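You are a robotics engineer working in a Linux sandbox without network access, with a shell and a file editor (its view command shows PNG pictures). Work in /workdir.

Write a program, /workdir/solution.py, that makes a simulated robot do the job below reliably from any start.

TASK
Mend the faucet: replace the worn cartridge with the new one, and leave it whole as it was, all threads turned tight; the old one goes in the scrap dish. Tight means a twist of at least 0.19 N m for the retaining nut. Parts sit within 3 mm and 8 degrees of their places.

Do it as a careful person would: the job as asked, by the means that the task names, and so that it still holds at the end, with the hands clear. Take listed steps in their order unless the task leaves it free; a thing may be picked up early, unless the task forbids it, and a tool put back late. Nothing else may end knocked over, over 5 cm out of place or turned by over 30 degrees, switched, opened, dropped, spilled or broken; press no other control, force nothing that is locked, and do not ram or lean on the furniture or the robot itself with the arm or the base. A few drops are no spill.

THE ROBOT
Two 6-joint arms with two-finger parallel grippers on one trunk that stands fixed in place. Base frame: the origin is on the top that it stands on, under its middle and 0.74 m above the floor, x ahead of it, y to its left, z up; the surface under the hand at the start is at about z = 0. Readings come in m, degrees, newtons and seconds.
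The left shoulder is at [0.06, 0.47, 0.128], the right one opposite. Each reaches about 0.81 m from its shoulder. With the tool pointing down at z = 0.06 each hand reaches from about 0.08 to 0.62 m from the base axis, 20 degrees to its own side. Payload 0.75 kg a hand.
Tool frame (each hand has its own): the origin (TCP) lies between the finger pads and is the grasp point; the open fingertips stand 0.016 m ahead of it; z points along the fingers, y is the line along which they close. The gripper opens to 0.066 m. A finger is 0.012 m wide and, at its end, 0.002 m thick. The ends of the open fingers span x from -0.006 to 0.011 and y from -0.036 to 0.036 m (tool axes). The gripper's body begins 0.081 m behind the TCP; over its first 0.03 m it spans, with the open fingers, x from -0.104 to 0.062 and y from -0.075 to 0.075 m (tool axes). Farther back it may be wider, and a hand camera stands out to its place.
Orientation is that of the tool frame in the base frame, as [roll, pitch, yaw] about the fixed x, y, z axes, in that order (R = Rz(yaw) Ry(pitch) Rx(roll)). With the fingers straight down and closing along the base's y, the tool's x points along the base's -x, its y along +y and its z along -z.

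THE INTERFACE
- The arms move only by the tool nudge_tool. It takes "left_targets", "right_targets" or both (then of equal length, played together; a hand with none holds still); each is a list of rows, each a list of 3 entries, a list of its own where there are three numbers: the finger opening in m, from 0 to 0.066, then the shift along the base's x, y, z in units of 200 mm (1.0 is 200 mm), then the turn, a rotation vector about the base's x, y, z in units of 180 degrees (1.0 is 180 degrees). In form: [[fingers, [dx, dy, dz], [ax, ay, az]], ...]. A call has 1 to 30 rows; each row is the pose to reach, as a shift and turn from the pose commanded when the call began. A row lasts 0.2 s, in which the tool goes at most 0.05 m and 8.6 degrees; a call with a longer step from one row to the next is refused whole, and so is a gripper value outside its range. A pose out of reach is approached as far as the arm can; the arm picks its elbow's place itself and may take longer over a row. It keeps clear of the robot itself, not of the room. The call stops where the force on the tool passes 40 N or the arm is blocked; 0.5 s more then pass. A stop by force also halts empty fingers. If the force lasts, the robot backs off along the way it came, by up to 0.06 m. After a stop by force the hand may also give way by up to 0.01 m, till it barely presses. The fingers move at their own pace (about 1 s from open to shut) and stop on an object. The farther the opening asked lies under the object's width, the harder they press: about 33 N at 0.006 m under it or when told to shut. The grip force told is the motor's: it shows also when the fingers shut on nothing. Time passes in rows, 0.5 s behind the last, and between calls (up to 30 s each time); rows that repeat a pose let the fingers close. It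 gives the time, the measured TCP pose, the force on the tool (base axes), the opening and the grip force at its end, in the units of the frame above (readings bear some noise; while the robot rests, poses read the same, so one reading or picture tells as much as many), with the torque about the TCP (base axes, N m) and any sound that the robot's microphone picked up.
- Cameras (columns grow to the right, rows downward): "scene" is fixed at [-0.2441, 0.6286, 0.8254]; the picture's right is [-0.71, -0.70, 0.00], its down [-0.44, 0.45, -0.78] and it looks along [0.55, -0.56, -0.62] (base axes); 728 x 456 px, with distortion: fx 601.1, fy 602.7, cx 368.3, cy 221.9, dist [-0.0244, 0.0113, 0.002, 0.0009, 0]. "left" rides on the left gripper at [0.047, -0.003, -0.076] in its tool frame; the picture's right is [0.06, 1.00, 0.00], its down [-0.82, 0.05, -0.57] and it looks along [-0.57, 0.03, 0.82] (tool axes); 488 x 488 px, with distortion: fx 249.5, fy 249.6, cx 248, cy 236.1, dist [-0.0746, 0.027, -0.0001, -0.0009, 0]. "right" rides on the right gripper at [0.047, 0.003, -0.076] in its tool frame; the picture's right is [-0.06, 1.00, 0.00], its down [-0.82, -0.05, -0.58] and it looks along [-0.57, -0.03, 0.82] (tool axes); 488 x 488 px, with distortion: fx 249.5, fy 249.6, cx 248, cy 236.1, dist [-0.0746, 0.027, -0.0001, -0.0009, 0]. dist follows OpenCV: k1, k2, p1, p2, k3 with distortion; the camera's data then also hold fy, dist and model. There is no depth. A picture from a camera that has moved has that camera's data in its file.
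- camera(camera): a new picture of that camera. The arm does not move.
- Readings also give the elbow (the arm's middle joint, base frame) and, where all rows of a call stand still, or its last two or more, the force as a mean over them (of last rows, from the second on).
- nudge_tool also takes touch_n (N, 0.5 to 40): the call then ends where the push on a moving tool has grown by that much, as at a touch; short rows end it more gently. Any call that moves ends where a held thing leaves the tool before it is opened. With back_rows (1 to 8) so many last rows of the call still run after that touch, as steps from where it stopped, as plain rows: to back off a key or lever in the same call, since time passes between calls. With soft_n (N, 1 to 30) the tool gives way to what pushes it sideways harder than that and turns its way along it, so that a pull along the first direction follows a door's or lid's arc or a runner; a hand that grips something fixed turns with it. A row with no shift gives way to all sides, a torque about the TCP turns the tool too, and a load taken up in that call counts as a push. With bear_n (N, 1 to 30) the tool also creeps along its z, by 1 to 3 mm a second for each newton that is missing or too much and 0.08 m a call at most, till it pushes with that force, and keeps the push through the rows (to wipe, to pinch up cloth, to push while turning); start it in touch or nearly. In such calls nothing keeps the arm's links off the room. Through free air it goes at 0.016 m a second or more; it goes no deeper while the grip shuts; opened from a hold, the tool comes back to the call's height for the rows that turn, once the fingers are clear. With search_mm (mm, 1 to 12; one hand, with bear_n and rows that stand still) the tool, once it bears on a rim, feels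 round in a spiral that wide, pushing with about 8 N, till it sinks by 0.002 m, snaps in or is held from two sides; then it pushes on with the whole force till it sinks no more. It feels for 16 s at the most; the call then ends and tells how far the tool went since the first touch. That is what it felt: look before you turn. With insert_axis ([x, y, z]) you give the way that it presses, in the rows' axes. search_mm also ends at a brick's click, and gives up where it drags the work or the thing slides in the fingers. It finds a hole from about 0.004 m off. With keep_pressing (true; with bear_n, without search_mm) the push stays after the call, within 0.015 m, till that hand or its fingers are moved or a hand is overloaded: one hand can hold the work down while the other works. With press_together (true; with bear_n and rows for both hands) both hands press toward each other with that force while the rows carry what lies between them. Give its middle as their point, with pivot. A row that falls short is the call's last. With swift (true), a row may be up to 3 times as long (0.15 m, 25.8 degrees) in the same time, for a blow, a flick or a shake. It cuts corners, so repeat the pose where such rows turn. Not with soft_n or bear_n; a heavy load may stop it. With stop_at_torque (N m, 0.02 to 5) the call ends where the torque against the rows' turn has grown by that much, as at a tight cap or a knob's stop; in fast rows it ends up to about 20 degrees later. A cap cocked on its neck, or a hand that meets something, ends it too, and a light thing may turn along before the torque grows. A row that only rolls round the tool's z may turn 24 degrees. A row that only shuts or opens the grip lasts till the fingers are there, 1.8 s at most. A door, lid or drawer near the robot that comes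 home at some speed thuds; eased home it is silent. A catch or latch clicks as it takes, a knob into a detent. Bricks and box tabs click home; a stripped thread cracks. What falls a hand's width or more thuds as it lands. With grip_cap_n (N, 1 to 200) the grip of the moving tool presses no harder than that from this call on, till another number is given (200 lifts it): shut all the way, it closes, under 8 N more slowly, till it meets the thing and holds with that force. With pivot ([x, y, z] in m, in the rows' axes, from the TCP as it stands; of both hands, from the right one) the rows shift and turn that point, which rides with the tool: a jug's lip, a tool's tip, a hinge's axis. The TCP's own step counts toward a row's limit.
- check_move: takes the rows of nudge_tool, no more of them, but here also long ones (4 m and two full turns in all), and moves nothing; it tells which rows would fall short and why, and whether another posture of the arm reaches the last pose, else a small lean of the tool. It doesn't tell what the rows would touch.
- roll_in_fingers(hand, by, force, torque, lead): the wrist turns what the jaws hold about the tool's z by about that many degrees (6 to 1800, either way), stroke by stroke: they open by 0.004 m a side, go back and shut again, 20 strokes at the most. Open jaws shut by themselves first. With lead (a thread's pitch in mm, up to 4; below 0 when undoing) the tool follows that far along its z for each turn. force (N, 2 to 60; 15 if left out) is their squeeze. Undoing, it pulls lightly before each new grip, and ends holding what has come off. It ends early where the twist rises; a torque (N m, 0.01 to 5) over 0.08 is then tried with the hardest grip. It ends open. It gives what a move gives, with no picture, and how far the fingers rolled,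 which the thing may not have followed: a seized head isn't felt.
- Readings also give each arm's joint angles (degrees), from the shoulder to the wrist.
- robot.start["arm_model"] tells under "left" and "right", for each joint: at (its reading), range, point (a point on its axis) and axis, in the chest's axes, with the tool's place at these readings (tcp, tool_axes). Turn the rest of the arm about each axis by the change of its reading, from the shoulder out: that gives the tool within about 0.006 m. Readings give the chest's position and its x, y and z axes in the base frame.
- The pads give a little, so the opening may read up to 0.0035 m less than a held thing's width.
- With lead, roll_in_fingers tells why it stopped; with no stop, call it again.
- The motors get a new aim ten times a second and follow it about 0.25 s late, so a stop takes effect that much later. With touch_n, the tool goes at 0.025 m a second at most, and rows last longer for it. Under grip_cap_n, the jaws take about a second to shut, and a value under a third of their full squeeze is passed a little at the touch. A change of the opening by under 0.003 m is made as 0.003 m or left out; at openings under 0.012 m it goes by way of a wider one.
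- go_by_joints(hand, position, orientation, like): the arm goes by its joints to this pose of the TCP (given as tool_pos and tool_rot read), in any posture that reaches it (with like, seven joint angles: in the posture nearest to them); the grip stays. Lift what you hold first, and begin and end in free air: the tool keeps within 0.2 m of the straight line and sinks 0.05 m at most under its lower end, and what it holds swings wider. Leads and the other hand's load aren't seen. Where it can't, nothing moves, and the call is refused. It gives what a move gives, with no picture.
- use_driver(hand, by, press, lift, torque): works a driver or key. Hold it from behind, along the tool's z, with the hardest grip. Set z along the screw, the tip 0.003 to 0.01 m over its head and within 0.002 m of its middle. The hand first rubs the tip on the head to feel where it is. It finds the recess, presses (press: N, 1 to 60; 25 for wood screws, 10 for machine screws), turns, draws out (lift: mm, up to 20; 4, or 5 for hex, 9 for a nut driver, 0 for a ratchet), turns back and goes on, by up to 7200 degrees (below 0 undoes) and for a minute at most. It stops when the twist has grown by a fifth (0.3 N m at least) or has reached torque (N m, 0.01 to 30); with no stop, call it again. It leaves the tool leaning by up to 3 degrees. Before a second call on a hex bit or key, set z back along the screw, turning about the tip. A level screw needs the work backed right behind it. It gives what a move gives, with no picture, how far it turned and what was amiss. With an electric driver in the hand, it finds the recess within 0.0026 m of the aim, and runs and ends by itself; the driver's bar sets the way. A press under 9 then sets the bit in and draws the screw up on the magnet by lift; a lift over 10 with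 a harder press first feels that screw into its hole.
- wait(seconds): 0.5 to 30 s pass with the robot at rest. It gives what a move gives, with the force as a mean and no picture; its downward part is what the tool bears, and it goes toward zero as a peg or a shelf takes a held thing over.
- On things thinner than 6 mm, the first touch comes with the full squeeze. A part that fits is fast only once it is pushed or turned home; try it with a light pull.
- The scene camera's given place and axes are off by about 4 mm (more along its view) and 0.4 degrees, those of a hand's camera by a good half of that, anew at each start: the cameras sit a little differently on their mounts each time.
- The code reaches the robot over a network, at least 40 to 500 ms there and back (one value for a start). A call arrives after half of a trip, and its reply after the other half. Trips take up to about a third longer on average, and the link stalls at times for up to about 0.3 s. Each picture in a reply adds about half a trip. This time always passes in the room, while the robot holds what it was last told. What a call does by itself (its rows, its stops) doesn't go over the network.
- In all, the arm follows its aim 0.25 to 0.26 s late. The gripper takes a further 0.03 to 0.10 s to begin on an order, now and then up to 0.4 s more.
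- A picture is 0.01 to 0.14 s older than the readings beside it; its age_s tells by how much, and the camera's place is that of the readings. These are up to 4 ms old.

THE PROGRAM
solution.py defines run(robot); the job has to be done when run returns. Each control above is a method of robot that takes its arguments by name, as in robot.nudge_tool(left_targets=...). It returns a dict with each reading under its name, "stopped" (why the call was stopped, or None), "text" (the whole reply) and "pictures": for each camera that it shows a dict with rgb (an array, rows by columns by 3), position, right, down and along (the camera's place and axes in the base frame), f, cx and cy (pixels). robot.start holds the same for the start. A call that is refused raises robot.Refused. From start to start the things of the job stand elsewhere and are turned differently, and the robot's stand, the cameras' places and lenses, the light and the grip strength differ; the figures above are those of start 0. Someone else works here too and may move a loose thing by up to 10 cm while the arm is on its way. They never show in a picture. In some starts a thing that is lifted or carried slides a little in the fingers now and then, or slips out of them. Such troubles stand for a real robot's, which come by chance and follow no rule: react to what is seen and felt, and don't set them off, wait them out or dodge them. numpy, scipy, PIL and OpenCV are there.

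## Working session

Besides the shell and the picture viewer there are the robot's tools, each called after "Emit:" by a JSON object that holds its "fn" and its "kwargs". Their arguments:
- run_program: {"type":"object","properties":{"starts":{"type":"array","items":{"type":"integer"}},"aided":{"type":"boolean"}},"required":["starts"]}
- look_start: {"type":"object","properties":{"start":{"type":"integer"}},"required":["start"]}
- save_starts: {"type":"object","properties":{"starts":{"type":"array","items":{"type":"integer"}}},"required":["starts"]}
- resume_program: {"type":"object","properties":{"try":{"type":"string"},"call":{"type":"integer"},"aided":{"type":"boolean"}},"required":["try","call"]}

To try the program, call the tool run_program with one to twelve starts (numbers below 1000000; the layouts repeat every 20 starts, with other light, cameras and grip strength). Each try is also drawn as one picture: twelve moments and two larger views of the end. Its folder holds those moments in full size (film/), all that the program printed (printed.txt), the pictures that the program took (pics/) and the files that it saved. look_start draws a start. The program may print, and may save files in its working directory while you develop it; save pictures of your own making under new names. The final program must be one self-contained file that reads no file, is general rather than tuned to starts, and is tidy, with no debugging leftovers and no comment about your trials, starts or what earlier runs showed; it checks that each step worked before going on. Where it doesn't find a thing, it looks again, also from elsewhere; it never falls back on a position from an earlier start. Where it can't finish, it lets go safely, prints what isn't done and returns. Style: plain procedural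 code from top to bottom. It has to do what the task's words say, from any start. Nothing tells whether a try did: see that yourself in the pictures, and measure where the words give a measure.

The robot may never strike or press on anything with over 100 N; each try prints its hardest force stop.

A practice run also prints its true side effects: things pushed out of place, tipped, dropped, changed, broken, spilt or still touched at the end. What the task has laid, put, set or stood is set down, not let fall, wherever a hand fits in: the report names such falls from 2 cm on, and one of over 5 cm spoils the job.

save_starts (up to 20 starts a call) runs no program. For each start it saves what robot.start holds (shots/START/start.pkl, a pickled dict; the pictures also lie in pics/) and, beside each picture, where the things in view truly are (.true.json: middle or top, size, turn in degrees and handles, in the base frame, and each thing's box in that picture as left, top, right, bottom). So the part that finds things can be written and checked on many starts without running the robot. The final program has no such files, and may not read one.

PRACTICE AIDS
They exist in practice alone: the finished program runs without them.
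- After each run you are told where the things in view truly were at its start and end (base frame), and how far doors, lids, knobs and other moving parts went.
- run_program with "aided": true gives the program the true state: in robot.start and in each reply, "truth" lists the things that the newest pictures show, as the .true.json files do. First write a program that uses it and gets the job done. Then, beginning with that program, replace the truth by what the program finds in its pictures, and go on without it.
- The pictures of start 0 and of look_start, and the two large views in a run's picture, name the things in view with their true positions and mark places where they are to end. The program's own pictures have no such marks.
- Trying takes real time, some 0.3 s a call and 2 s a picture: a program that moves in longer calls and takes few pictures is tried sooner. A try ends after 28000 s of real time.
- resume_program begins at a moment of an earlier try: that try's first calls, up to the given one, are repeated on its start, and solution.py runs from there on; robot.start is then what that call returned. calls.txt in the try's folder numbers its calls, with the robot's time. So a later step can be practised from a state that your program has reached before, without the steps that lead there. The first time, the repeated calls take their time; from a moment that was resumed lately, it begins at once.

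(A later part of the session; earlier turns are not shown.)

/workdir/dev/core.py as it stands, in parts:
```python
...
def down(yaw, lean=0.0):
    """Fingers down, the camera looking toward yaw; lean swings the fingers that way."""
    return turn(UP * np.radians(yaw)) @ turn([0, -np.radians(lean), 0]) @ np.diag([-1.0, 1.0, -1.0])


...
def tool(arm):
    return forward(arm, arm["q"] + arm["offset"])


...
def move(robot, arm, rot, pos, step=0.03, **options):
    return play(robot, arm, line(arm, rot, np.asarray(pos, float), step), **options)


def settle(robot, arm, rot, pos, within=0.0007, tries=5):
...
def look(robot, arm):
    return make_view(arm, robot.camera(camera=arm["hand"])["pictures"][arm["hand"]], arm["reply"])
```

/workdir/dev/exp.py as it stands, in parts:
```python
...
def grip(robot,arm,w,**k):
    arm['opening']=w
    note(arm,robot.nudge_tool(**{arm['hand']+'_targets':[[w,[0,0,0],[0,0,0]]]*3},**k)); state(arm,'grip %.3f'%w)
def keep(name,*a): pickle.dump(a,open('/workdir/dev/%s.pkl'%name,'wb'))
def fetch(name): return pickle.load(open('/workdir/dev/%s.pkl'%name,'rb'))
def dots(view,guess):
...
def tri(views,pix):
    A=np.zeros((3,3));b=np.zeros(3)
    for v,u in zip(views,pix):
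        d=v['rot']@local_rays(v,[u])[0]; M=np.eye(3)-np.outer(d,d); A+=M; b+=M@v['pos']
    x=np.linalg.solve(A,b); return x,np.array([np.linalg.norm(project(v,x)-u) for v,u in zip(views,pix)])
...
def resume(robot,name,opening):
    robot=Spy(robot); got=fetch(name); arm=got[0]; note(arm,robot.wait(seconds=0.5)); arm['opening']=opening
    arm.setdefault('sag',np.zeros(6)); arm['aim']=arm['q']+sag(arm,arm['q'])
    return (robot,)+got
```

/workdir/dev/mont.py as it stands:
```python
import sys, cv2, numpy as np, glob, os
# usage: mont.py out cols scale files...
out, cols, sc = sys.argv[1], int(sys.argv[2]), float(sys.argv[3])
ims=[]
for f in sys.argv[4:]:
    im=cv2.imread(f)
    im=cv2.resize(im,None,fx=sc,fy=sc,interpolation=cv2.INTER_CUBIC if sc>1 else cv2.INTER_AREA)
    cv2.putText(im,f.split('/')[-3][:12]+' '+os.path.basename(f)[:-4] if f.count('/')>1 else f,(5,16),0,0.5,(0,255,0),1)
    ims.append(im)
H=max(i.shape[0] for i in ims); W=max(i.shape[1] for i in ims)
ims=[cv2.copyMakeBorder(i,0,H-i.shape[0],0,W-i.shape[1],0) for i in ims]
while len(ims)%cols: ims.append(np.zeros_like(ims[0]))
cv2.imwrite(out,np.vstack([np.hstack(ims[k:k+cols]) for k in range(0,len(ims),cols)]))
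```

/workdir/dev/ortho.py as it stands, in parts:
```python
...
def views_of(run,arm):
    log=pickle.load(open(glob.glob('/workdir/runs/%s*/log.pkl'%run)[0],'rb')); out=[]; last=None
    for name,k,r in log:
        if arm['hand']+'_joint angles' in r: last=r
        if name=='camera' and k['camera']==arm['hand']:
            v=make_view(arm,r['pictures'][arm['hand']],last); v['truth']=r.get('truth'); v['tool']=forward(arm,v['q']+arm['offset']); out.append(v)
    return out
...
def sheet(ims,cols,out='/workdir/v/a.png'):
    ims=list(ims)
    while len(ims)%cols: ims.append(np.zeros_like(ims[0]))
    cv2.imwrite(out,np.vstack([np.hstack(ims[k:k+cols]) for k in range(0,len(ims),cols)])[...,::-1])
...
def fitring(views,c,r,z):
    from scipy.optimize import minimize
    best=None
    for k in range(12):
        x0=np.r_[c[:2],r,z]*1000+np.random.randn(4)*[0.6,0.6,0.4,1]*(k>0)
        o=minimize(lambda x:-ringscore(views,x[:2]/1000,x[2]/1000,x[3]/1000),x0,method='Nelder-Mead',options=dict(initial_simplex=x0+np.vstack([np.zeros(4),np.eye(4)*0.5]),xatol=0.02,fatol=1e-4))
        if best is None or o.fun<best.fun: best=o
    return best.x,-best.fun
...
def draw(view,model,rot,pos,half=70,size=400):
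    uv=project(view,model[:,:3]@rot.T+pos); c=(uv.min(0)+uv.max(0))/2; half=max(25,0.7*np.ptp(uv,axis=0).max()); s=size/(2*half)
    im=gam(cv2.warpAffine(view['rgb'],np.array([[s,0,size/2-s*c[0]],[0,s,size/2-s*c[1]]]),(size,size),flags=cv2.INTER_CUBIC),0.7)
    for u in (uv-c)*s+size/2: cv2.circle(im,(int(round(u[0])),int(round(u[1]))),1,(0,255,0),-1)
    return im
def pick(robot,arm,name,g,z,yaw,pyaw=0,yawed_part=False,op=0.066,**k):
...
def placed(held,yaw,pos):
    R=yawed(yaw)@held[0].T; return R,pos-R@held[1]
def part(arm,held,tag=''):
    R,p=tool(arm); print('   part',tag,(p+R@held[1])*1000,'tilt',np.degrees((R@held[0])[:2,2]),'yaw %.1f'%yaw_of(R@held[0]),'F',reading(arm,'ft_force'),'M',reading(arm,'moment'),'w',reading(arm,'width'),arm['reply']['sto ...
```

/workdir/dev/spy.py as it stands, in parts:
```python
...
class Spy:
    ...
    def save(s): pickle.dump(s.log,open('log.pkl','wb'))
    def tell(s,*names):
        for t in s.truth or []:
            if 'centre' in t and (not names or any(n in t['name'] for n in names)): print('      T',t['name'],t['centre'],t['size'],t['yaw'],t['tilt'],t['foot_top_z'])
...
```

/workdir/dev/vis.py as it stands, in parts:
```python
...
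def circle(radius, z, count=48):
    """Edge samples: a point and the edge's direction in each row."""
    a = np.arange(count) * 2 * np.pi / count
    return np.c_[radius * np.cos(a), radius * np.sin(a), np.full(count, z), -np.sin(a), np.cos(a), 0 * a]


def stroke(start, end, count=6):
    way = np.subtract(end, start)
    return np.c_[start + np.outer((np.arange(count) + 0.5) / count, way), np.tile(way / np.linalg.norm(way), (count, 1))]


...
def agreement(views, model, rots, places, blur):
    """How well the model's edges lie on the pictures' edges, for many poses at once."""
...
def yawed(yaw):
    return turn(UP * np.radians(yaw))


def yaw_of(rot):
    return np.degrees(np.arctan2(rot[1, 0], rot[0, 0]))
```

View /workdir/v/a.png

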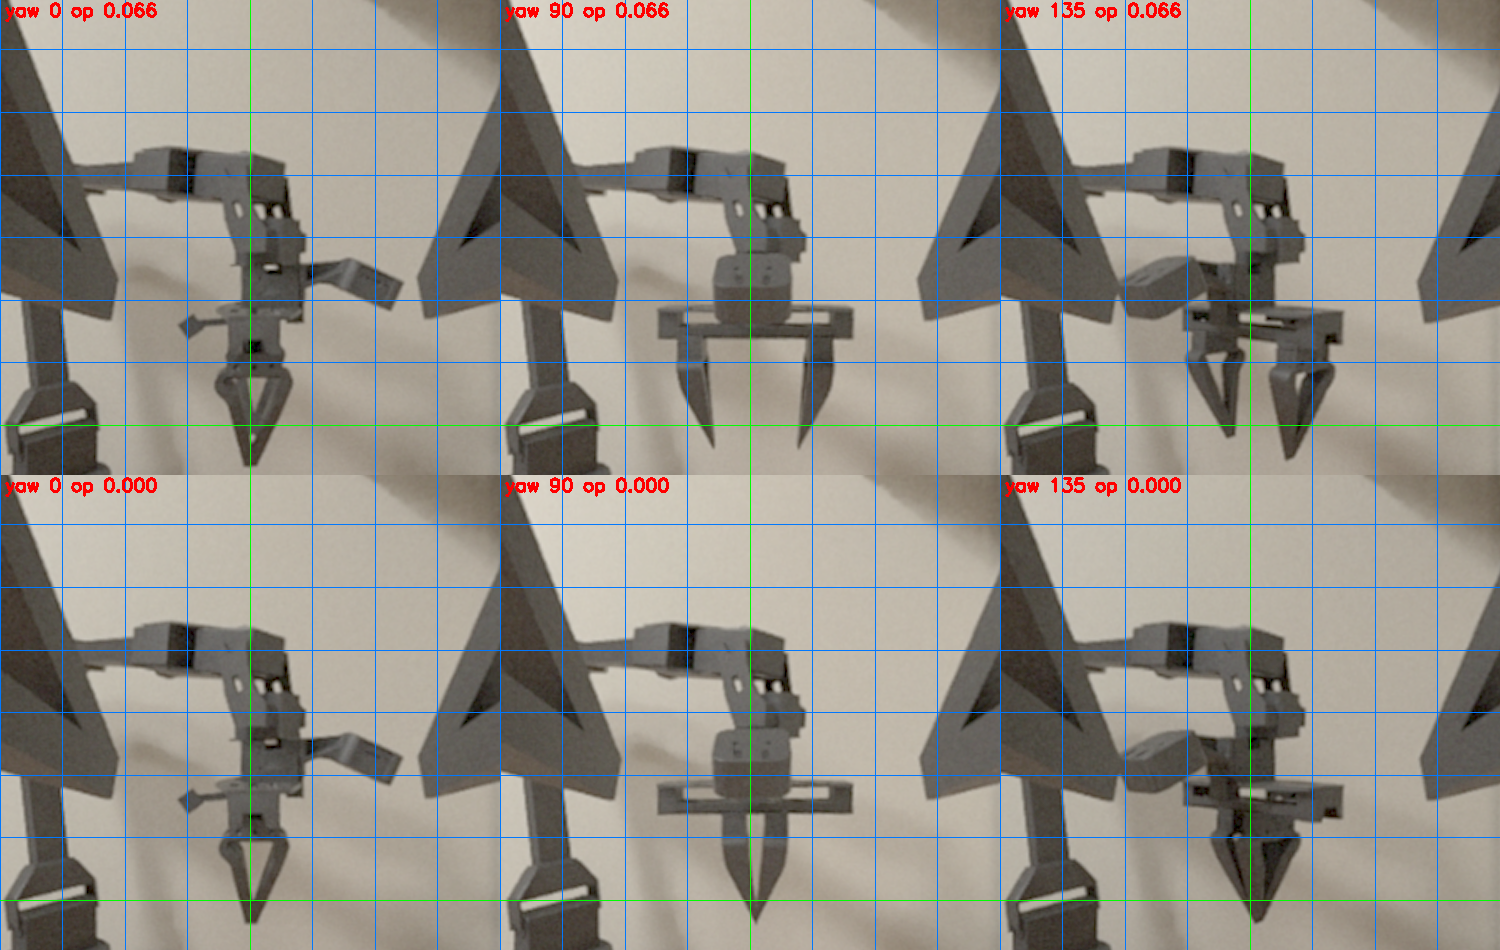

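```bash
cd /workdir; grep -n camera runs/016_start0/calls.txt | tail -16 | head -9; cat > solution.py <<'E'
import sys; sys.path.insert(0,'/workdir/dev')
from ortho import *
def run(robot):
    robot,arm,c,_=resume(robot,'s1',0.066); T=arm['table']; fy=-62
    held=pick(robot,arm,'ring',[0.154,-0.177,0],0.019,-61,-241,op=0.055)
    move(robot,arm,*placed(held,fy,c+[0,0,0.21])); move(robot,arm,*placed(held,fy,c+[0,0,0.17]),step=0.01); print(settle(robot,arm,*placed(held,fy,c+[0,0,0.17]))); part(arm,held); look(robot,arm); robot.tell('ring')
    for z in (0.16,0.15,0.145,0.142):
        move(robot,arm,*placed(held,fy,c+[0,0,z]),step=0.002,free=False); part(arm,held,z)
    grip(robot,arm,0.06); move(robot,arm,down(119),c+[0,0,0.22]); look(robot,arm); robot.tell('new','body','ring')
    held=pick(robot,arm,'nut',[0.36,-0.1,0],0.024,60,-120)
    move(robot,arm,*placed(held,10,c+[0,0,0.21])); move(robot,arm,*placed(held,10,c+[0,0,0.16]),step=0.01); print(settle(robot,arm,*placed(held,10,c+[0,0,0.16]))); part(arm,held); look(robot,arm); robot.tell('nut')
    for z in (0.135,0.125):
        move(robot,arm,*placed(held,10,c+[0,0,z]),step=0.003,free=False); part(arm,held,z)
    look(robot,arm); robot.tell('nut')
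    for k in range(8):
        for y in (-50,-110,-170):
            move(robot,arm,*placed(held,y,c+[0,0,0.125-k*0.00075]),free=False,stop_at_torque=0.35); part(arm,held,y)
            if arm['reply']['stopped']: break
        stop=arm['reply']['stopped']
        look(robot,arm); robot.tell('nut','body')
        if stop: break
        grip(robot,arm,0.066); look(robot,arm); robot.tell('nut')
        move(robot,arm,down(100),c+[0,0,0.151]); move(robot,arm,down(190),c+[0,0,0.151]); settle(robot,arm,down(190),c+[0,0,0.151-k*0.00075],0.001); grip(robot,arm,0)
    keep('s1',arm,c,held)
    robot.save()
E
```

```text
328:328 573.1 s camera
333:333 580.6 s camera
335:335 583.8 s camera
341:341 592.2 s camera
347:347 604.4 s camera
351:351 610.6 s camera
354:354 618.8 s camera
362:362 631.8 s camera
364:364 635.6 s camera
```

Emit:
{"fn": "resume_program", "kwargs": {"try": "016_start0", "call": 351, "aided": true}}

```text
start 0: the program ran to its end; ended at 851 s after 112 calls; force stops 6, the hardest at 48 N; side effects: mixer nut is still touched; picture: runs/018_start0/film.png
truly, at the start (base frame, m): faucet body middle [0.183, -0.034, 0.065], turned -61.0 degrees; new cartridge middle [0.241, 0.24, 0.042], turned -70.0 degrees; chrome shroud middle [0.207, -0.078, 0.143], turned -61.0 degrees; faucet handle middle [0.193, -0.053, 0.189], turned -61.0 degrees; scrap dish top [0.297, -0.31, 0.004], turned -111.0 degrees; scrap dish middle [0.297, -0.31, 0.014], turned -111.0 degrees
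truly, at the end (base frame, m): faucet body middle [0.182, -0.035, 0.065], turned -61.0 degrees; new cartridge middle [0.206, -0.079, 0.147], turned -62.0 degrees; pressure ring middle [0.146, -0.173, 0.004], turned -130.0 degrees; chrome shroud middle [0.302, -0.183, 0.017], turned -129.0 degrees; retaining nut middle [0.206, -0.079, 0.14], turned 111.0 degrees; faucet handle middle [0.207, -0.202, 0.019], turned -120.0 degrees; worn cartridge middle [0.3, -0.308, 0.046], turned -123.0 degrees; scrap dish top [0.297, -0.31, 0.004], turned -111.0 degrees; scrap dish middle [0.297, -0.31, 0.014], turned -111.0 degrees; faucet leaflet middle [0.505, -0.005, 0.133], turned -93.0 degrees
079, 0.141] [0.051, 0.051, 0.033] 115.0 0 [0.125, 0.158]
grip 0.000 p [215.64 -84.01 152.52] tilt [-0.08  0.02] yaw -169.7 F [1.3, 4.4, 0.6] M [-0.33, 0.12, 0.01] w 0.0496 33.1 None 795.7 []
   part -50 [216.63 -84.66 126.59] tilt [0.07 0.03] yaw -49.4 F [3.2, 5.1, 9.4] M [-0.44, 0.24, 0.16] w 0.0496 None []
   part -110 [215.81 -85.37 126.39] tilt [ 0.24 -0.11] yaw -109.3 F [-3.4, -11.9, 0.1] M [0.02, -0.06, 0.16] w 0.0496 None []
   part -170 [214.94 -84.79 126.08] tilt [ 0.1 -0.4] yaw -169.4 F [-4.2, -8.0, 1.5] M [-0.2, -0.03, 0.16] w 0.0496 None []
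      T faucet body [0.182, -0.035, 0.065] [0.24, 0.13, 0.129] -61.0 0 [0.0, 0.129]
      T retaining nut [0.206, -0.079, 0.14] [0.051, 0.051, 0.033] -65.0 0 [0.124, 0.157]
grip 0.066 p [217.33 -83.21 150.65] tilt [0.19 0.24] yaw 10.5 F [-3.6, -8.0, -2.7] M [0.11, -0.07, 0.01] w 0.0656 0.1 None 807.1 []
      T retaining nut [0.206, -0.079, 0.14] [0.051, 0.051, 0.033] -65.0 0 [0.124, 0.157]
grip 0.000 p [217.24 -83.86 149.74] tilt [ 0.54 -0.11] yaw -169.4 F [2.8, 6.5, 4.2] M [-0.32, 0.04, 0.04] w 0.0496 33.4 None 819.2 []
   part -50 [217.9  -85.8  123.93] tilt [-0.13  0.12] yaw -49.7 F [3.3, 5.5, 2.5] M [-0.22, 0.04, 0.2] w 0.0496 None []
   part -110 [215.04 -86.92 123.78] tilt [0.39 0.25] yaw -109.4 F [-2.6, -12.9, 0.3] M [0.15, 0.07, 0.11] w 0.0496 None []
   part -170 [212.98 -85.01 123.32] tilt [ 0.48 -0.12] yaw -168.8 F [-3.2, -6.7, 1.9] M [0.12, 0.31, 0.43] w 0.0496 None []
      T faucet body [0.182, -0.035, 0.065] [0.24, 0.13, 0.129] -61.0 0 [0.0, 0.129]
      T retaining nut [0.206, -0.079, 0.14] [0.051, 0.051, 0.033] 116.0 0 [0.123, 0.156]
grip 0.066 p [217.13 -84.45 147.89] tilt [-0.18 -0.13] yaw 10.8 F [-4.3, -9.3, -2.6] M [-0.04, 0.1, 0.08] w 0.0656 0.1 None 830.8 []
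      T retaining nut [0.206, -0.079, 0.14] [0.051, 0.051, 0.033] 116.0 0 [0.123, 0.156]
grip 0.000 p [216.14 -83.88 151.68] tilt [ 0.23 -0.05] yaw -169.6 F [-1.8, -4.1, 0.6] M [0.08, -0.04, -0.02] w 0.0496 32.5 None 848.2 []
   part -50 [220.33 -83.53 126.06] tilt [-0.61  0.11] yaw 2.5 F [-0.9, -2.1, -0.3] M [-0.18, 0.04, -0.38] w 0.0498 stopped in row 3 (right hand): the torque grew by the amount asked; the commanded pose is now the measured one ['stopped in row 3 (right hand): the torque grew by the amount asked; the commanded pose is now the measured one']
      T faucet body [0.182, -0.035, 0.065] [0.24, 0.13, 0.129] -61.0 0 [0.0, 0.129]
      T retaining nut [0.206, -0.079, 0.14] [0.051, 0.051, 0.033] 111.0 0 [0.123, 0.156]
```

```bash
cd /workdir; cut -c1-190 runs/018_start0/printed.txt | grep -v "faucet body" | head -62; python3 dev/mont.py v/a.png 5 0.65 $(ls runs/018_start0/pics/*right.png | head -10)
```

```text
ring [ 154.32 -176.34    1.34] 118.99999999999997 1.3388128741066008
at p [ 149.29 -170.99   38.2 ] tilt [0.37 1.88] yaw -60.5 F [-0.7, 0.8, 2.1] M [0.13, -0.23, 0.0] w 0.0542 0.0 stopped in row 1 (right hand): the force on the tool passed its limit at 47 N (
grip 0.000 p [ 149.37 -170.89   38.21] tilt [0.42 2.01] yaw -60.5 F [-0.4, 1.5, -0.5] M [-0.07, 0.08, -0.12] w 0.0 25.0 None 633.5 []
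held [ 154.59 -176.32    1.34] 118.99999999999997 0.4382250663814474
in hand [-8.29  1.   36.69]
after lift [-10.18   0.63  36.19] [0.16 0.76 0.  ] 0.051638152429748285
True
   part  [216.47 -83.93 171.19] tilt [0.19 0.25] yaw -61.7 F [3.1, 9.4, 2.2] M [-0.06, -0.03, -0.07] w 0.0 None []
      T pressure ring [0.146, -0.173, 0.004] [0.039, 0.039, 0.008] -130.0 0 [0.0, 0.008]
   part 0.16 [217.77 -84.37 163.68] tilt [-0.35 -0.25] yaw -61.9 F [4.4, 9.8, 4.2] M [-0.06, 0.11, 0.08] w 0.0 None []
   part 0.15 [219.   -84.94 159.84] tilt [-0.54 -0.78] yaw -62.0 F [3.3, 2.8, 13.9] M [-0.22, 0.0, 0.01] w 0.0 None []
   part 0.145 [219.84 -84.63 158.72] tilt [-0.92 -1.4 ] yaw -62.0 F [2.1, -0.4, 14.3] M [-0.08, 0.12, 0.04] w 0.0 None []
   part 0.142 [219.24 -85.15 149.63] tilt [-0.59 -0.7 ] yaw -62.2 F [1.5, 0.4, 8.7] M [-0.11, 0.09, 0.01] w 0.0 None []
grip 0.060 p [221.26 -90.22 180.84] tilt [-0.6  -1.64] yaw 118.4 F [-0.3, -2.2, 2.3] M [0.04, -0.08, -0.02] w 0.0596 0.0 None 660.5 []
      T new cartridge [0.206, -0.079, 0.147] [0.035, 0.042, 0.084] -62.0 0 [0.105, 0.189]
      T pressure ring [0.146, -0.173, 0.004] [0.039, 0.039, 0.008] -130.0 0 [0.0, 0.008]
nut [ 359.79 -100.62    1.34] -119.99999999999999 1.4708534580606814
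at p [ 359.46 -100.55   26.67] tilt [ 0.02 -0.19] yaw 60.4 F [-4.4, -5.9, -0.7] M [-0.09, 0.08, 0.06] w 0.0656 0.1 None 673.2 []
grip 0.000 p [360.65 -99.82  26.81] tilt [ 0.35 -0.05] yaw 60.5 F [-2.8, -5.1, -0.7] M [0.1, -0.02, 0.01] w 0.0496 32.6 None 675.1 []
held [ 360.53 -100.85    1.34] -119.99999999999999 1.4207180858113353
in hand [ 1.01 -0.26 25.47]
after lift [ 0.72 -0.11 25.43] [-0.   -0.08  0.  ] 1.3166580764456537
True
   part  [216.54 -83.9  161.16] tilt [-0.01  0.04] yaw 10.0 F [0.6, 2.1, 0.7] M [-0.04, -0.06, 0.0] w 0.0496 None []
      T retaining nut [0.207, -0.079, 0.176] [0.051, 0.051, 0.033] 112.0 0 [0.159, 0.193]
   part 0.135 [216.4  -83.59 136.62] tilt [ 0.06 -0.26] yaw 10.2 F [0.0, 0.9, 2.7] M [-0.08, 0.03, 0.06] w 0.0496 None []
   part 0.125 [215.84 -84.05 129.5 ] tilt [ 0.14 -0.07] yaw 9.9 F [-0.2, 0.4, 9.9] M [-0.09, 0.13, 0.16] w 0.0496 None []
      T retaining nut [0.206, -0.079, 0.144] [0.051, 0.051, 0.033] 112.0 0 [0.128, 0.161]
   part -50 [215.95 -84.27 129.04] tilt [ 0.24 -0.22] yaw -49.9 F [-1.7, -6.8, 3.7] M [-0.29, 0.11, 0.18] w 0.0496 None []
   part -110 [215.99 -84.52 128.97] tilt [ 0.28 -0.25] yaw -109.6 F [-2.2, -7.3, 1.9] M [-0.17, 0.21, 0.17] w 0.0496 None []
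   part -170 [215.86 -84.52 128.48] tilt [ 0.09 -0.41] yaw -169.7 F [-5.7, -11.2, -1.2] M [0.07, -0.12, 0.14] w 0.0496 None []
      T retaining nut [0.206, -0.079, 0.143] [0.051, 0.051, 0.033] -68.0 0 [0.127, 0.16]
grip 0.066 p [219.23 -83.   154.01] tilt [0.04 0.61] yaw 10.3 F [-2.3, -6.2, -1.5] M [0.08, -0.04, 0.08] w 0.0656 0.0 None 706.0 []
      T retaining nut [0.206, -0.079, 0.143] [0.051, 0.051, 0.033] -68.0 0 [0.127, 0.16]
grip 0.000 p [217.06 -83.73 154.27] tilt [ 0.14 -0.05] yaw -169.9 F [-1.0, -4.9, 0.5] M [0.28, 0.06, 0.01] w 0.0496 32.6 None 717.6 []
   part -50 [217.53 -85.86 128.39] tilt [0.08 0.17] yaw -49.7 F [3.6, 5.0, 5.6] M [-0.47, 0.21, 0.2] w 0.0496 None []
   part -110 [214.99 -86.39 128.15] tilt [0.53 0.09] yaw -109.4 F [-4.7, -15.8, 1.4] M [0.08, -0.22, 0.18] w 0.0496 None []
   part -170 [213.38 -84.83 127.82] tilt [ 0.49 -0.35] yaw -169.6 F [-6.3, -13.8, 0.3] M [-0.02, -0.06, 0.16] w 0.0496 None []
      T retaining nut [0.206, -0.079, 0.143] [0.051, 0.051, 0.033] 113.0 0 [0.126, 0.159]
grip 0.066 p [216.73 -82.11 152.63] tilt [0.15 0.54] yaw 10.5 F [-4.2, -8.4, -1.2] M [-0.07, 0.11, 0.1] w 0.0656 0.0 None 729.7 []
      T retaining nut [0.206, -0.079, 0.143] [0.051, 0.051, 0.033] 113.0 0 [0.126, 0.159]
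grip 0.000 p [216.94 -83.94 152.54] tilt [0.03 0.05] yaw -170.2 F [1.1, 1.7, 1.1] M [-0.17, -0.09, 0.0] w 0.0496 33.1 None 742.8 []
   part -50 [217.26 -85.71 127.01] tilt [-0.   0.1] yaw -49.8 F [4.2, 7.0, 5.5] M [-0.48, 0.2, 0.22] w 0.0496 None []
   part -110 [215.2  -86.51 126.49] tilt [ 0.28 -0.01] yaw -109.2 F [-3.8, -11.6, -0.5] M [0.02, -0.26, 0.17] w 0.0496 None []
   part -170 [213.68 -84.98 126.12] tilt [ 0.48 -0.24] yaw -169.3 F [-6.1, -12.2, 0.5] M [0.35, -0.05, 0.16] w 0.0496 None []
      T retaining nut [0.206, -0.079, 0.142] [0.051, 0.051, 0.033] -66.0 0 [0.125, 0.159]
grip 0.066 p [216.54 -83.63 151.8 ] tilt [-0.1  0.1] yaw 10.6 F [-3.4, -8.9, -1.8] M [0.03, 0.06, 0.09] w 0.0656 0.0 None 755.1 []
      T retaining nut [0.206, -0.079, 0.142] [0.051, 0.051, 0.033] -66.0 0 [0.125, 0.159]
grip 0.000 p [217.14 -84.1  151.19] tilt [ 0.24 -0.14] yaw -169.8 F [2.7, 7.3, 0.1] M [-0.18, 0.13, -0.07] w 0.0496 32.9 None 765.6 []
   part -50 [217.91 -85.97 125.44] tilt [-0.12  0.25] yaw -49.8 F [6.3, 7.0, 5.6] M [-0.48, 0.28, 0.22] w 0.0496 None []
   part -110 [215.35 -86.54 125.28] tilt [0.39 0.26] yaw -109.3 F [-2.9, -11.3, 0.2] M [0.07, -0.12, 0.17] w 0.0496 None []
   part -170 [213.17 -85.27 124.92] tilt [ 0.49 -0.24] yaw -169.2 F [-5.5, -6.8, 0.5] M [-0.39, 0.16, 0.2] w 0.0496 None []
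      T retaining nut [0.206, -0.079, 0.141] [0.051, 0.051, 0.033] 115.0 0 [0.125, 0.158]
grip 0.066 p [216.33 -82.99 150.64] tilt [0.16 0.43] yaw 10.7 F [-3.3, -6.0, -1.2] M [-0.01, 0.07, 0.02] w 0.0656 0.1 None 778.3 []
      T retaining nut [0.206, -0.079, 0.141] [0.051, 0.051, 0.033] 115.0 0 [0.125, 0.158]
grip 0.000 p [215.64 -84.01 152.52] tilt [-0.08  0.02] yaw -169.7 F [1.3, 4.4, 0.6] M [-0.33, 0.12, 0.01] w 0.0496 33.1 None 795.7 []
   part -50 [216.63 -84.66 126.59] tilt [0.07 0.03] yaw -49.4 F [3.2, 5.1, 9.4] M [-0.44, 0.24, 0.16] w 0.0496 None []
   part -110 [215.81 -85.37 126.39] tilt [ 0.24 -0.11] yaw -109.3 F [-3.4, -11.9, 0.1] M [0.02, -0.06, 0.16] w 0.0496 None []
   part -170 [214.94 -84.79 126.08] tilt [ 0.1 -0.4] yaw -169.4 F [-4.2, -8.0, 1.5] M [-0.2, -0.03, 0.16] w 0.0496 None []
      T retaining nut [0.206, -0.079, 0.14] [0.051, 0.051, 0.033] -65.0 0 [0.124, 0.157]
grip 0.066 p [217.33 -83.21 150.65] tilt [0.19 0.24] yaw 10.5 F [-3.6, -8.0, -2.7] M [0.11, -0.07, 0.01] w 0.0656 0.1 None 807.1 []
      T retaining nut [0.206, -0.079, 0.14] [0.051, 0.051, 0.033] -65.0 0 [0.124, 0.157]
```

View /workdir/v/a.png

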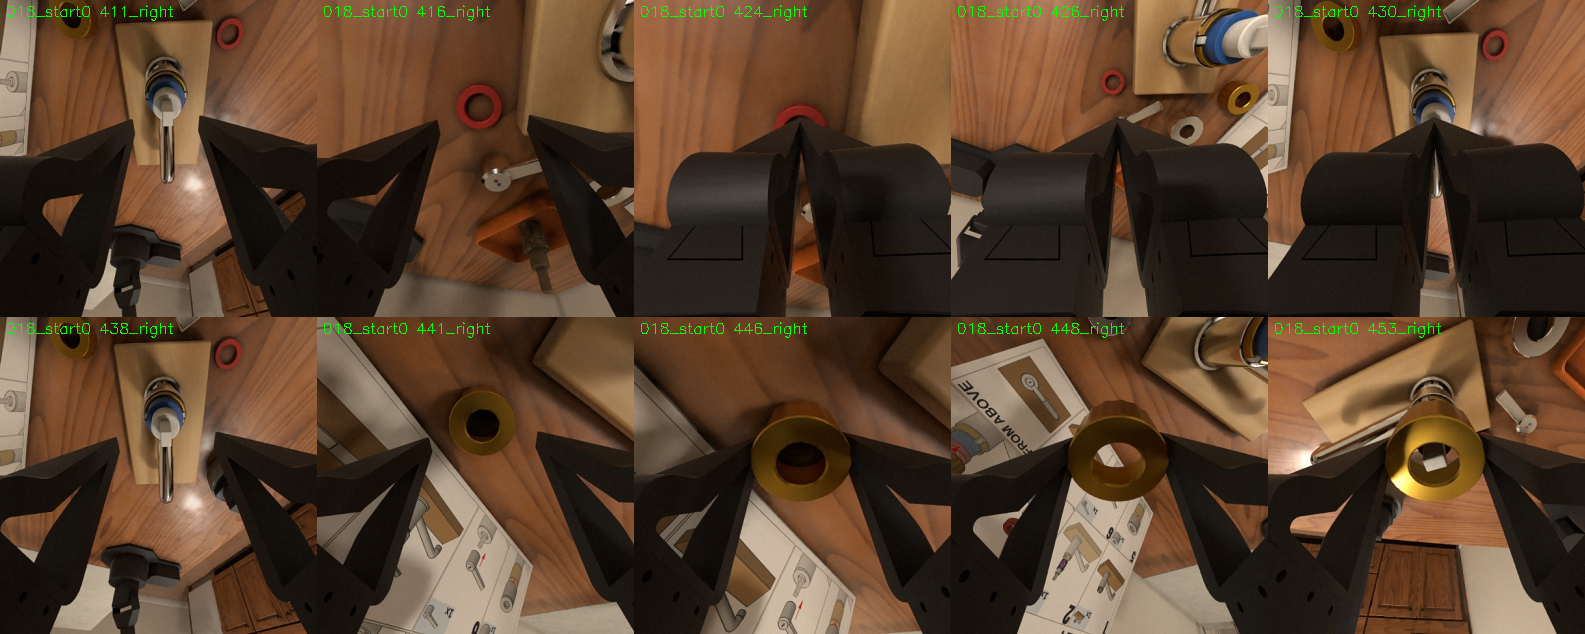

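```bash
cd /workdir; tail -22 runs/018_start0/calls.txt | tr '\n' ';'; cat > solution.py <<'E'
import sys; sys.path.insert(0,'/workdir/dev')
from ortho import *
def run(robot):
    robot,arm,c,held=resume(robot,'s1',0.0); T=arm['table']
    R,p=tool(arm); held=R.T@yawed(yaw_of(R)+180),R.T@(c+[0,0,0.124]-p); y=yaw_of(R)+180-360; part(arm,held)
    for k in range(30):
        y-=4
        move(robot,arm,*placed(held,y,c+[0,0,0.123]),free=False,hold=2); part(arm,held,y)
        if k>5: look(robot,arm); robot.tell('nut','body')
    robot.save()
E
```

```text
442 807.1 s nudge_tool;443 807.7 s camera;444 811.7 s nudge_tool;445 815.6 s nudge_tool;446 817.0 s nudge_tool;447 819.2 s nudge_tool;448 822.2 s nudge_tool;449 825.2 s nudge_tool;450 828.2 s nudge_tool;451 828.8 s camera;452 830.8 s nudge_tool;453 831.3 s camera;454 835.3 s nudge_tool;455 839.1 s nudge_tool;456 840.5 s nudge_tool;457 841.9 s nudge_tool;458 843.4 s nudge_tool;459 844.8 s nudge_tool;460 846.2 s nudge_tool;461 848.2 s nudge_tool;462 849.9 s nudge_tool;463 850.4 s camera;
```

Emit:
{"fn": "resume_program", "kwargs": {"try": "018_start0", "call": 449, "aided": true}}

```text
start 0: the program ran to its end; ended at 895 s after 55 calls; force stops 6, the hardest at 48 N; side effects: mixer nut is still touched; picture: runs/019_start0/film.png
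truly, at the start (base frame, m): faucet body middle [0.183, -0.034, 0.065], turned -61.0 degrees; new cartridge middle [0.241, 0.24, 0.042], turned -70.0 degrees; chrome shroud middle [0.207, -0.078, 0.143], turned -61.0 degrees; faucet handle middle [0.193, -0.053, 0.189], turned -61.0 degrees; scrap dish top [0.297, -0.31, 0.004], turned -111.0 degrees; scrap dish middle [0.297, -0.31, 0.014], turned -111.0 degrees
truly, at the end (base frame, m): faucet body middle [0.185, -0.039, 0.065], turned -62.0 degrees; new cartridge middle [0.209, -0.083, 0.147], turned -63.0 degrees; pressure ring middle [0.146, -0.173, 0.004], turned -130.0 degrees; chrome shroud middle [0.302, -0.183, 0.017], turned -129.0 degrees; retaining nut middle [0.209, -0.083, 0.14], turned 111.0 degrees; faucet handle middle [0.207, -0.202, 0.019], turned -120.0 degrees; worn cartridge middle [0.3, -0.308, 0.046], turned -123.0 degrees; scrap dish middle [0.297, -0.31, 0.014], turned -111.0 degrees; faucet leaflet middle [0.505, -0.005, 0.133], turned -93.0 degrees
, 0.13, 0.129] -61.0 0 [0.0, 0.129]
      T retaining nut [0.206, -0.079, 0.14] [0.051, 0.051, 0.033] 111.0 0 [0.123, 0.156]
   part -384.9407678371302 [205.28 -80.04 124.48] tilt [ 0.84 -0.08] yaw -24.1 F [-4.9, -0.4, 4.7] M [-0.27, 0.21, 0.2] w 0.0456 None []
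      T faucet body [0.182, -0.035, 0.065] [0.24, 0.13, 0.129] -61.0 0 [0.0, 0.129]
      T retaining nut [0.206, -0.079, 0.14] [0.051, 0.051, 0.033] 111.0 0 [0.123, 0.156]
   part -388.9407678371302 [204.02 -78.3  124.44] tilt [ 0.9  -0.35] yaw -28.3 F [-4.2, -0.2, 3.6] M [-0.19, 0.29, 0.05] w 0.0448 None []
      T faucet body [0.182, -0.035, 0.065] [0.24, 0.13, 0.129] -61.0 0 [0.0, 0.129]
      T retaining nut [0.206, -0.079, 0.14] [0.051, 0.051, 0.033] 111.0 0 [0.123, 0.156]
   part -392.9407678371302 [203.06 -76.8  124.25] tilt [ 0.76 -0.69] yaw -31.9 F [-6.6, -2.5, -0.7] M [-0.04, -0.03, 0.2] w 0.044 None []
      T faucet body [0.182, -0.035, 0.065] [0.24, 0.13, 0.129] -61.0 0 [0.0, 0.129]
      T retaining nut [0.206, -0.079, 0.14] [0.051, 0.051, 0.033] 111.0 0 [0.123, 0.156]
   part -396.9407678371302 [200.81 -73.74 124.51] tilt [ 0.79 -1.1 ] yaw -35.8 F [-6.9, -2.6, 0.6] M [0.25, -0.02, 0.1] w 0.0408 None []
      T faucet body [0.182, -0.035, 0.065] [0.24, 0.13, 0.129] -61.0 0 [0.0, 0.129]
      T retaining nut [0.206, -0.079, 0.14] [0.051, 0.051, 0.033] 111.0 0 [0.123, 0.156]
   part -400.9407678371302 [200.34 -71.87 124.81] tilt [ 0.66 -1.35] yaw -39.3 F [-6.8, 0.6, -0.1] M [0.23, -0.23, 0.27] w 0.0392 None []
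      T faucet body [0.183, -0.035, 0.065] [0.24, 0.13, 0.129] -62.0 0 [0.0, 0.129]
      T retaining nut [0.207, -0.079, 0.14] [0.051, 0.051, 0.033] 111.0 0 [0.123, 0.156]
   part -404.9407678371302 [194.59 -64.78 128.94] tilt [ 0.7  -2.55] yaw -42.9 F [-2.0, -3.8, -2.7] M [0.11, -0.07, -0.01] w 0.0 stopped in row 3 (right hand): the held thing left the tool; the commanded pose is now the measured one ['stopped in row 3 (right hand): the held thing left the tool; the commanded pose is now the measured one']
      T faucet body [0.185, -0.039, 0.065] [0.24, 0.13, 0.129] -62.0 0 [0.0, 0.129]
      T retaining nut [0.209, -0.083, 0.14] [0.051, 0.051, 0.033] 111.0 0 [0.123, 0.156]
   part -408.9407678371302 [194.99 -64.6  129.04] tilt [ 0.66 -2.63] yaw -46.0 F [-3.0, 19.6, 1.5] M [0.23, -0.19, 0.22] w 0.0 None []
      T faucet body [0.185, -0.039, 0.065] [0.24, 0.13, 0.129] -62.0 0 [0.0, 0.129]
      T retaining nut [0.209, -0.083, 0.14] [0.051, 0.051, 0.033] 111.0 0 [0.123, 0.157]
```

```bash
cd /workdir; python3 - <<'E'
import re
for l in open('runs/019_start0/printed.txt'):
    if 'part' in l: print('\n',re.sub(r'\[2[\d.]+ +-[\d.]+ +([\d.]+) *\] tilt \[.*?\]',r'z \1',l.strip())[:170],end=' ')
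    elif ' T ' in l: print('|',l.split()[1],re.findall(r'\] (-?[\d.]+) \d',l)[0],end=' ')
E
```

```text
 part  z 125.34 yaw 71.1 F [-2.6, -10.0, 2.4] M [0.14, -0.02, 0.17] w 0.0496 None [] 
 part -292.9407678371302 z 125.22 yaw 66.6 F [-2.5, -9.6, 8.7] M [-0.07, 0.11, 0.19] w 0.0496 None [] 
 part -296.9407678371302 z 125.23 yaw 62.7 F [-2.9, -10.1, 7.5] M [0.1, 0.03, 0.17] w 0.0496 None [] 
 part -300.9407678371302 z 125.24 yaw 58.4 F [-2.1, -9.5, 7.0] M [0.05, 0.09, 0.16] w 0.0496 None [] 
 part -304.9407678371302 z 125.22 yaw 54.5 F [-3.0, -11.5, 8.4] M [0.01, 0.1, 0.12] w 0.0496 None [] 
 part -308.9407678371302 z 125.24 yaw 50.8 F [-2.2, -8.0, 7.1] M [-0.14, 0.14, 0.17] w 0.0496 None [] 
 part -312.9407678371302 z 125.22 yaw 46.5 F [-3.0, -11.8, 6.8] M [0.05, -0.01, 0.15] w 0.0496 None [] 
 part -316.9407678371302 z 125.12 yaw 42.5 F [-4.0, -16.0, 4.9] M [0.29, 0.1, 0.15] w 0.0496 None [] | faucet -61.0 | retaining 147.0 
 part -320.9407678371302 z 125.12 yaw 38.6 F [-3.5, -13.3, 5.9] M [0.2, 0.05, 0.11] w 0.0496 None [] | faucet -61.0 | retaining 143.0 
 part -324.9407678371302 z 125.1 yaw 34.8 F [-4.3, -13.3, 5.3] M [0.27, 0.01, 0.13] w 0.0496 None [] | faucet -61.0 | retaining 139.0 
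 part -328.9407678371302 z 125.11 yaw 30.8 F [-1.2, -10.4, 6.5] M [0.19, 0.14, 0.2] w 0.0496 None [] | faucet -61.0 | retaining 135.0 
 part -332.9407678371302 z 125.1 yaw 26.9 F [-2.7, -12.3, 7.2] M [0.18, 0.07, 0.27] w 0.0496 None [] | faucet -61.0 | retaining 131.0 
 part -336.9407678371302 z 125.1 yaw 22.9 F [-3.5, -13.6, 4.2] M [0.38, 0.11, 0.34] w 0.0496 None [] | faucet -61.0 | retaining 127.0 
 part -340.9407678371302 z 125. yaw 19.0 F [-2.2, -9.7, 6.9] M [0.09, 0.16, 0.39] w 0.0496 None [] | faucet -61.0 | retaining 124.0 
 part -344.9407678371302 z 125. yaw 15.5 F [-3.6, -15.2, 4.9] M [0.35, 0.06, 0.43] w 0.0496 None [] | faucet -61.0 | retaining 120.0 
 part -348.9407678371302 z 124.9 yaw 11.3 F [-4.1, -13.9, 5.1] M [0.31, 0.02, 0.45] w 0.0496 None [] | faucet -61.0 | retaining 116.0 
 part -352.9407678371302 z 124.89 yaw 7.5 F [1.8, -1.4, 8.3] M [-0.42, 0.11, 0.5] w 0.0496 None [] | faucet -61.0 | retaining 112.0 
 part -356.9407678371302 z 124.84 yaw 4.0 F [1.8, -2.7, 7.5] M [-0.33, 0.07, 0.81] w 0.0498 None [] | faucet -61.0 | retaining 111.0 
 part -360.9407678371302 z 124.9 yaw -0.4 F [-0.9, -7.5, 3.1] M [-0.14, 0.07, 0.66] w 0.0502 None [] | faucet -61.0 | retaining 111.0 
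 part -364.9407678371302 z 124.71 yaw -4.8 F [-3.4, -9.8, 5.4] M [0.07, 0.09, 0.31] w 0.0496 None [] | faucet -61.0 | retaining 111.0 
 part -368.9407678371302 z 124.71 yaw -8.1 F [-5.5, -14.8, 2.7] M [0.33, -0.01, 0.52] w 0.0492 None [] | faucet -61.0 | retaining 111.0 
 part -372.9407678371302 z 124.76 yaw -11.8 F [-8.1, -19.0, 3.1] M [0.42, -0.08, 0.68] w 0.0492 None [] | faucet -61.0 | retaining 111.0 
 part -376.9407678371302 z 124.57 yaw -14.9 F [-1.0, -3.0, 5.8] M [-0.12, 0.31, 1.11] w 0.0488 None [] | faucet -61.0 | retaining 111.0 
 part -380.9407678371302 z 124.48 yaw -20.5 F [-4.4, -7.7, 0.6] M [0.18, 0.17, 0.24] w 0.0466 None [] | faucet -61.0 | retaining 111.0 
 part -384.9407678371302 z 124.48 yaw -24.1 F [-4.9, -0.4, 4.7] M [-0.27, 0.21, 0.2] w 0.0456 None [] | faucet -61.0 | retaining 111.0 
 part -388.9407678371302 z 124.44 yaw -28.3 F [-4.2, -0.2, 3.6] M [-0.19, 0.29, 0.05] w 0.0448 None [] | faucet -61.0 | retaining 111.0 
 part -392.9407678371302 z 124.25 yaw -31.9 F [-6.6, -2.5, -0.7] M [-0.04, -0.03, 0.2] w 0.044 None [] | faucet -61.0 | retaining 111.0 
 part -396.9407678371302 z 124.51 yaw -35.8 F [-6.9, -2.6, 0.6] M [0.25, -0.02, 0.1] w 0.0408 None [] | faucet -61.0 | retaining 111.0 
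 part -400.9407678371302 z 124.81 yaw -39.3 F [-6.8, 0.6, -0.1] M [0.23, -0.23, 0.27] w 0.0392 None [] | faucet -62.0 | retaining 111.0 
 part -404.9407678371302 [194.59 -64.78 128.94] tilt [ 0.7  -2.55] yaw -42.9 F [-2.0, -3.8, -2.7] M [0.11, -0.07, -0.01] w 0.0 stopped in row 3 (right hand): the held thin | faucet -62.0 | retaining 111.0 
 part -408.9407678371302 [194.99 -64.6  129.04] tilt [ 0.66 -2.63] yaw -46.0 F [-3.0, 19.6, 1.5] M [0.23, -0.19, 0.22] w 0.0 None [] | faucet -62.0 | retaining 111.0 
```

```bash
cd /workdir; cat > /tmp/a.py <<'E'
import sys,time; sys.path.insert(0,'/workdir/dev')
from ortho import *
from scipy.optimize import minimize
arm,c,yaw,V=fetch('s0'); A=views_of('012',arm); B=views_of('013',arm); C=views_of('016',arm)
vs=[A[0],A[1],B[2],B[8],B[-5],B[-1],C[7]]
g=np.array([0.2,-0.2335,0.029])
pix=[dots(v,g) for v in vs]
b,e=tri(vs,[p[0] for p in pix]); r,e2=tri(vs,[p[1] for p in pix]); print(b*1000,e,r*1000,e2); h=(b+r)/2; y=np.degrees(np.arctan2(*(b-r)[1::-1]))-90; print(y)
print(fitring(vs,h,0.013,0.029)); print(fitring(vs,h,0.0155,0.0265))
def model(x): 
    w,z0,z1,l=x
    return np.vstack([stroke([-0.02,s*w,z0],[-l,s*w,z1],16) for s in (1,-1)]+[stroke([-l,w,z1],[-l,-w,z1],6)])
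best=None
for k in range(20):
    x0=np.array([7,30,38,74,y])+np.random.randn(5)*[1,2,1,2,2]
    o=minimize(lambda x:-agreement(vs,model(x[:4]/1000),yawed(x[4])[None],np.r_[h[:2],0.001][None],0.7)[0],x0,method='Nelder-Mead',options=dict(initial_simplex=x0+np.vstack([np.zeros(5),np.eye(5)])))
    if best is None or o.fun<best.fun: best=o
print(best.x,best.fun)
M=np.vstack([model(best.x[:4]/1000),circle(0.013,0.028)])
ims=[draw(v,M,yawed(best.x[4]),np.r_[h[:2],0.001]) for v in vs]
ims+=[draw(v,M,yawed(-61),c+[0,0,0.170]) for v in V[-5:]]
sheet(ims,4)
E
python3 /tmp/a.py
```

```text
[nan nan nan] [nan nan nan nan nan nan nan] [nan nan nan] [nan nan nan nan nan nan nan]
nan
(array([nan, nan, 13., 29.]), np.float64(0.0))
(array([ nan,  nan, 15.5, 26.5]), np.float64(0.0))
[ 6.13 32.51 36.64 74.69   nan] nan/workdir/dev/exp.py:19: RuntimeWarning: invalid value encountered in scalar divide
  out.append([(w*xx).sum()/w.sum(),(w*yy).sum()/w.sum()])
Traceback (most recent call last):
  File "/tmp/a.py", line 20, in <module>
    ims=[draw(v,M,yawed(best.x[4]),np.r_[h[:2],0.001]) for v in vs]
         ~~~~^^^^^^^^^^^^^^^^^^^^^^^^^^^^^^^^^^^^^^^^^
  File "/workdir/dev/ortho.py", line 42, in draw
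    for u in (uv-c)*s+size/2: cv2.circle(im,(int(round(u[0])),int(round(u[1]))),1,(0,255,0),-1)
                                                 ~~~~~^^^^^^
ValueError: cannot convert float NaN to integer
```

View /workdir/v/a.png

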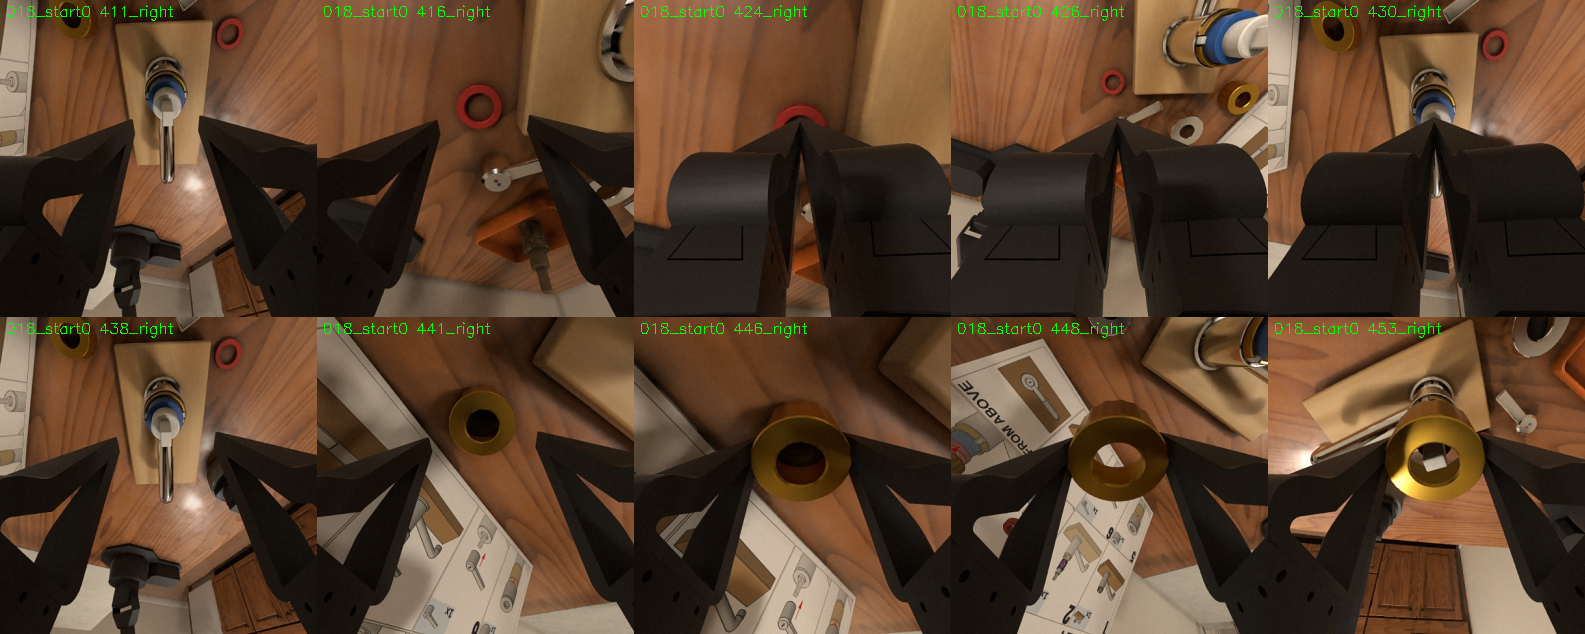

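```bash
cd /workdir; sed -i 's/^pix=\[dots/vs=[v for v in vs+[B[1],B[3]] if (abs(project(v,g)-[244,120])<[225,105]).all()][:7]; print(len(vs))\npix=[dots/' /tmp/a.py; python3 /tmp/a.py && python3 -c "
import cv2; im=cv2.imread('/workdir/v/a.png'); cv2.imwrite('/workdir/v/a.png',cv2.resize(im,None,fx=0.8,fy=0.8,interpolation=cv2.INTER_AREA))"
```

```text
5
[ 202.41 -232.72   29.22] [0.13 0.34 0.1  0.62 0.6 ] [ 197.31 -229.8    29.08] [0.34 0.35 0.15 0.58 0.79]
-119.8363805460892
(array([ 199.8 , -231.24,   13.01,   29.21]), np.float64(0.594289243221283))
(array([ 200.02, -231.39,   15.87,   25.2 ]), np.float64(0.5330063104629517))
[   7.99   26.78   35.78   72.43 -120.95] -1.1538082615058047
```

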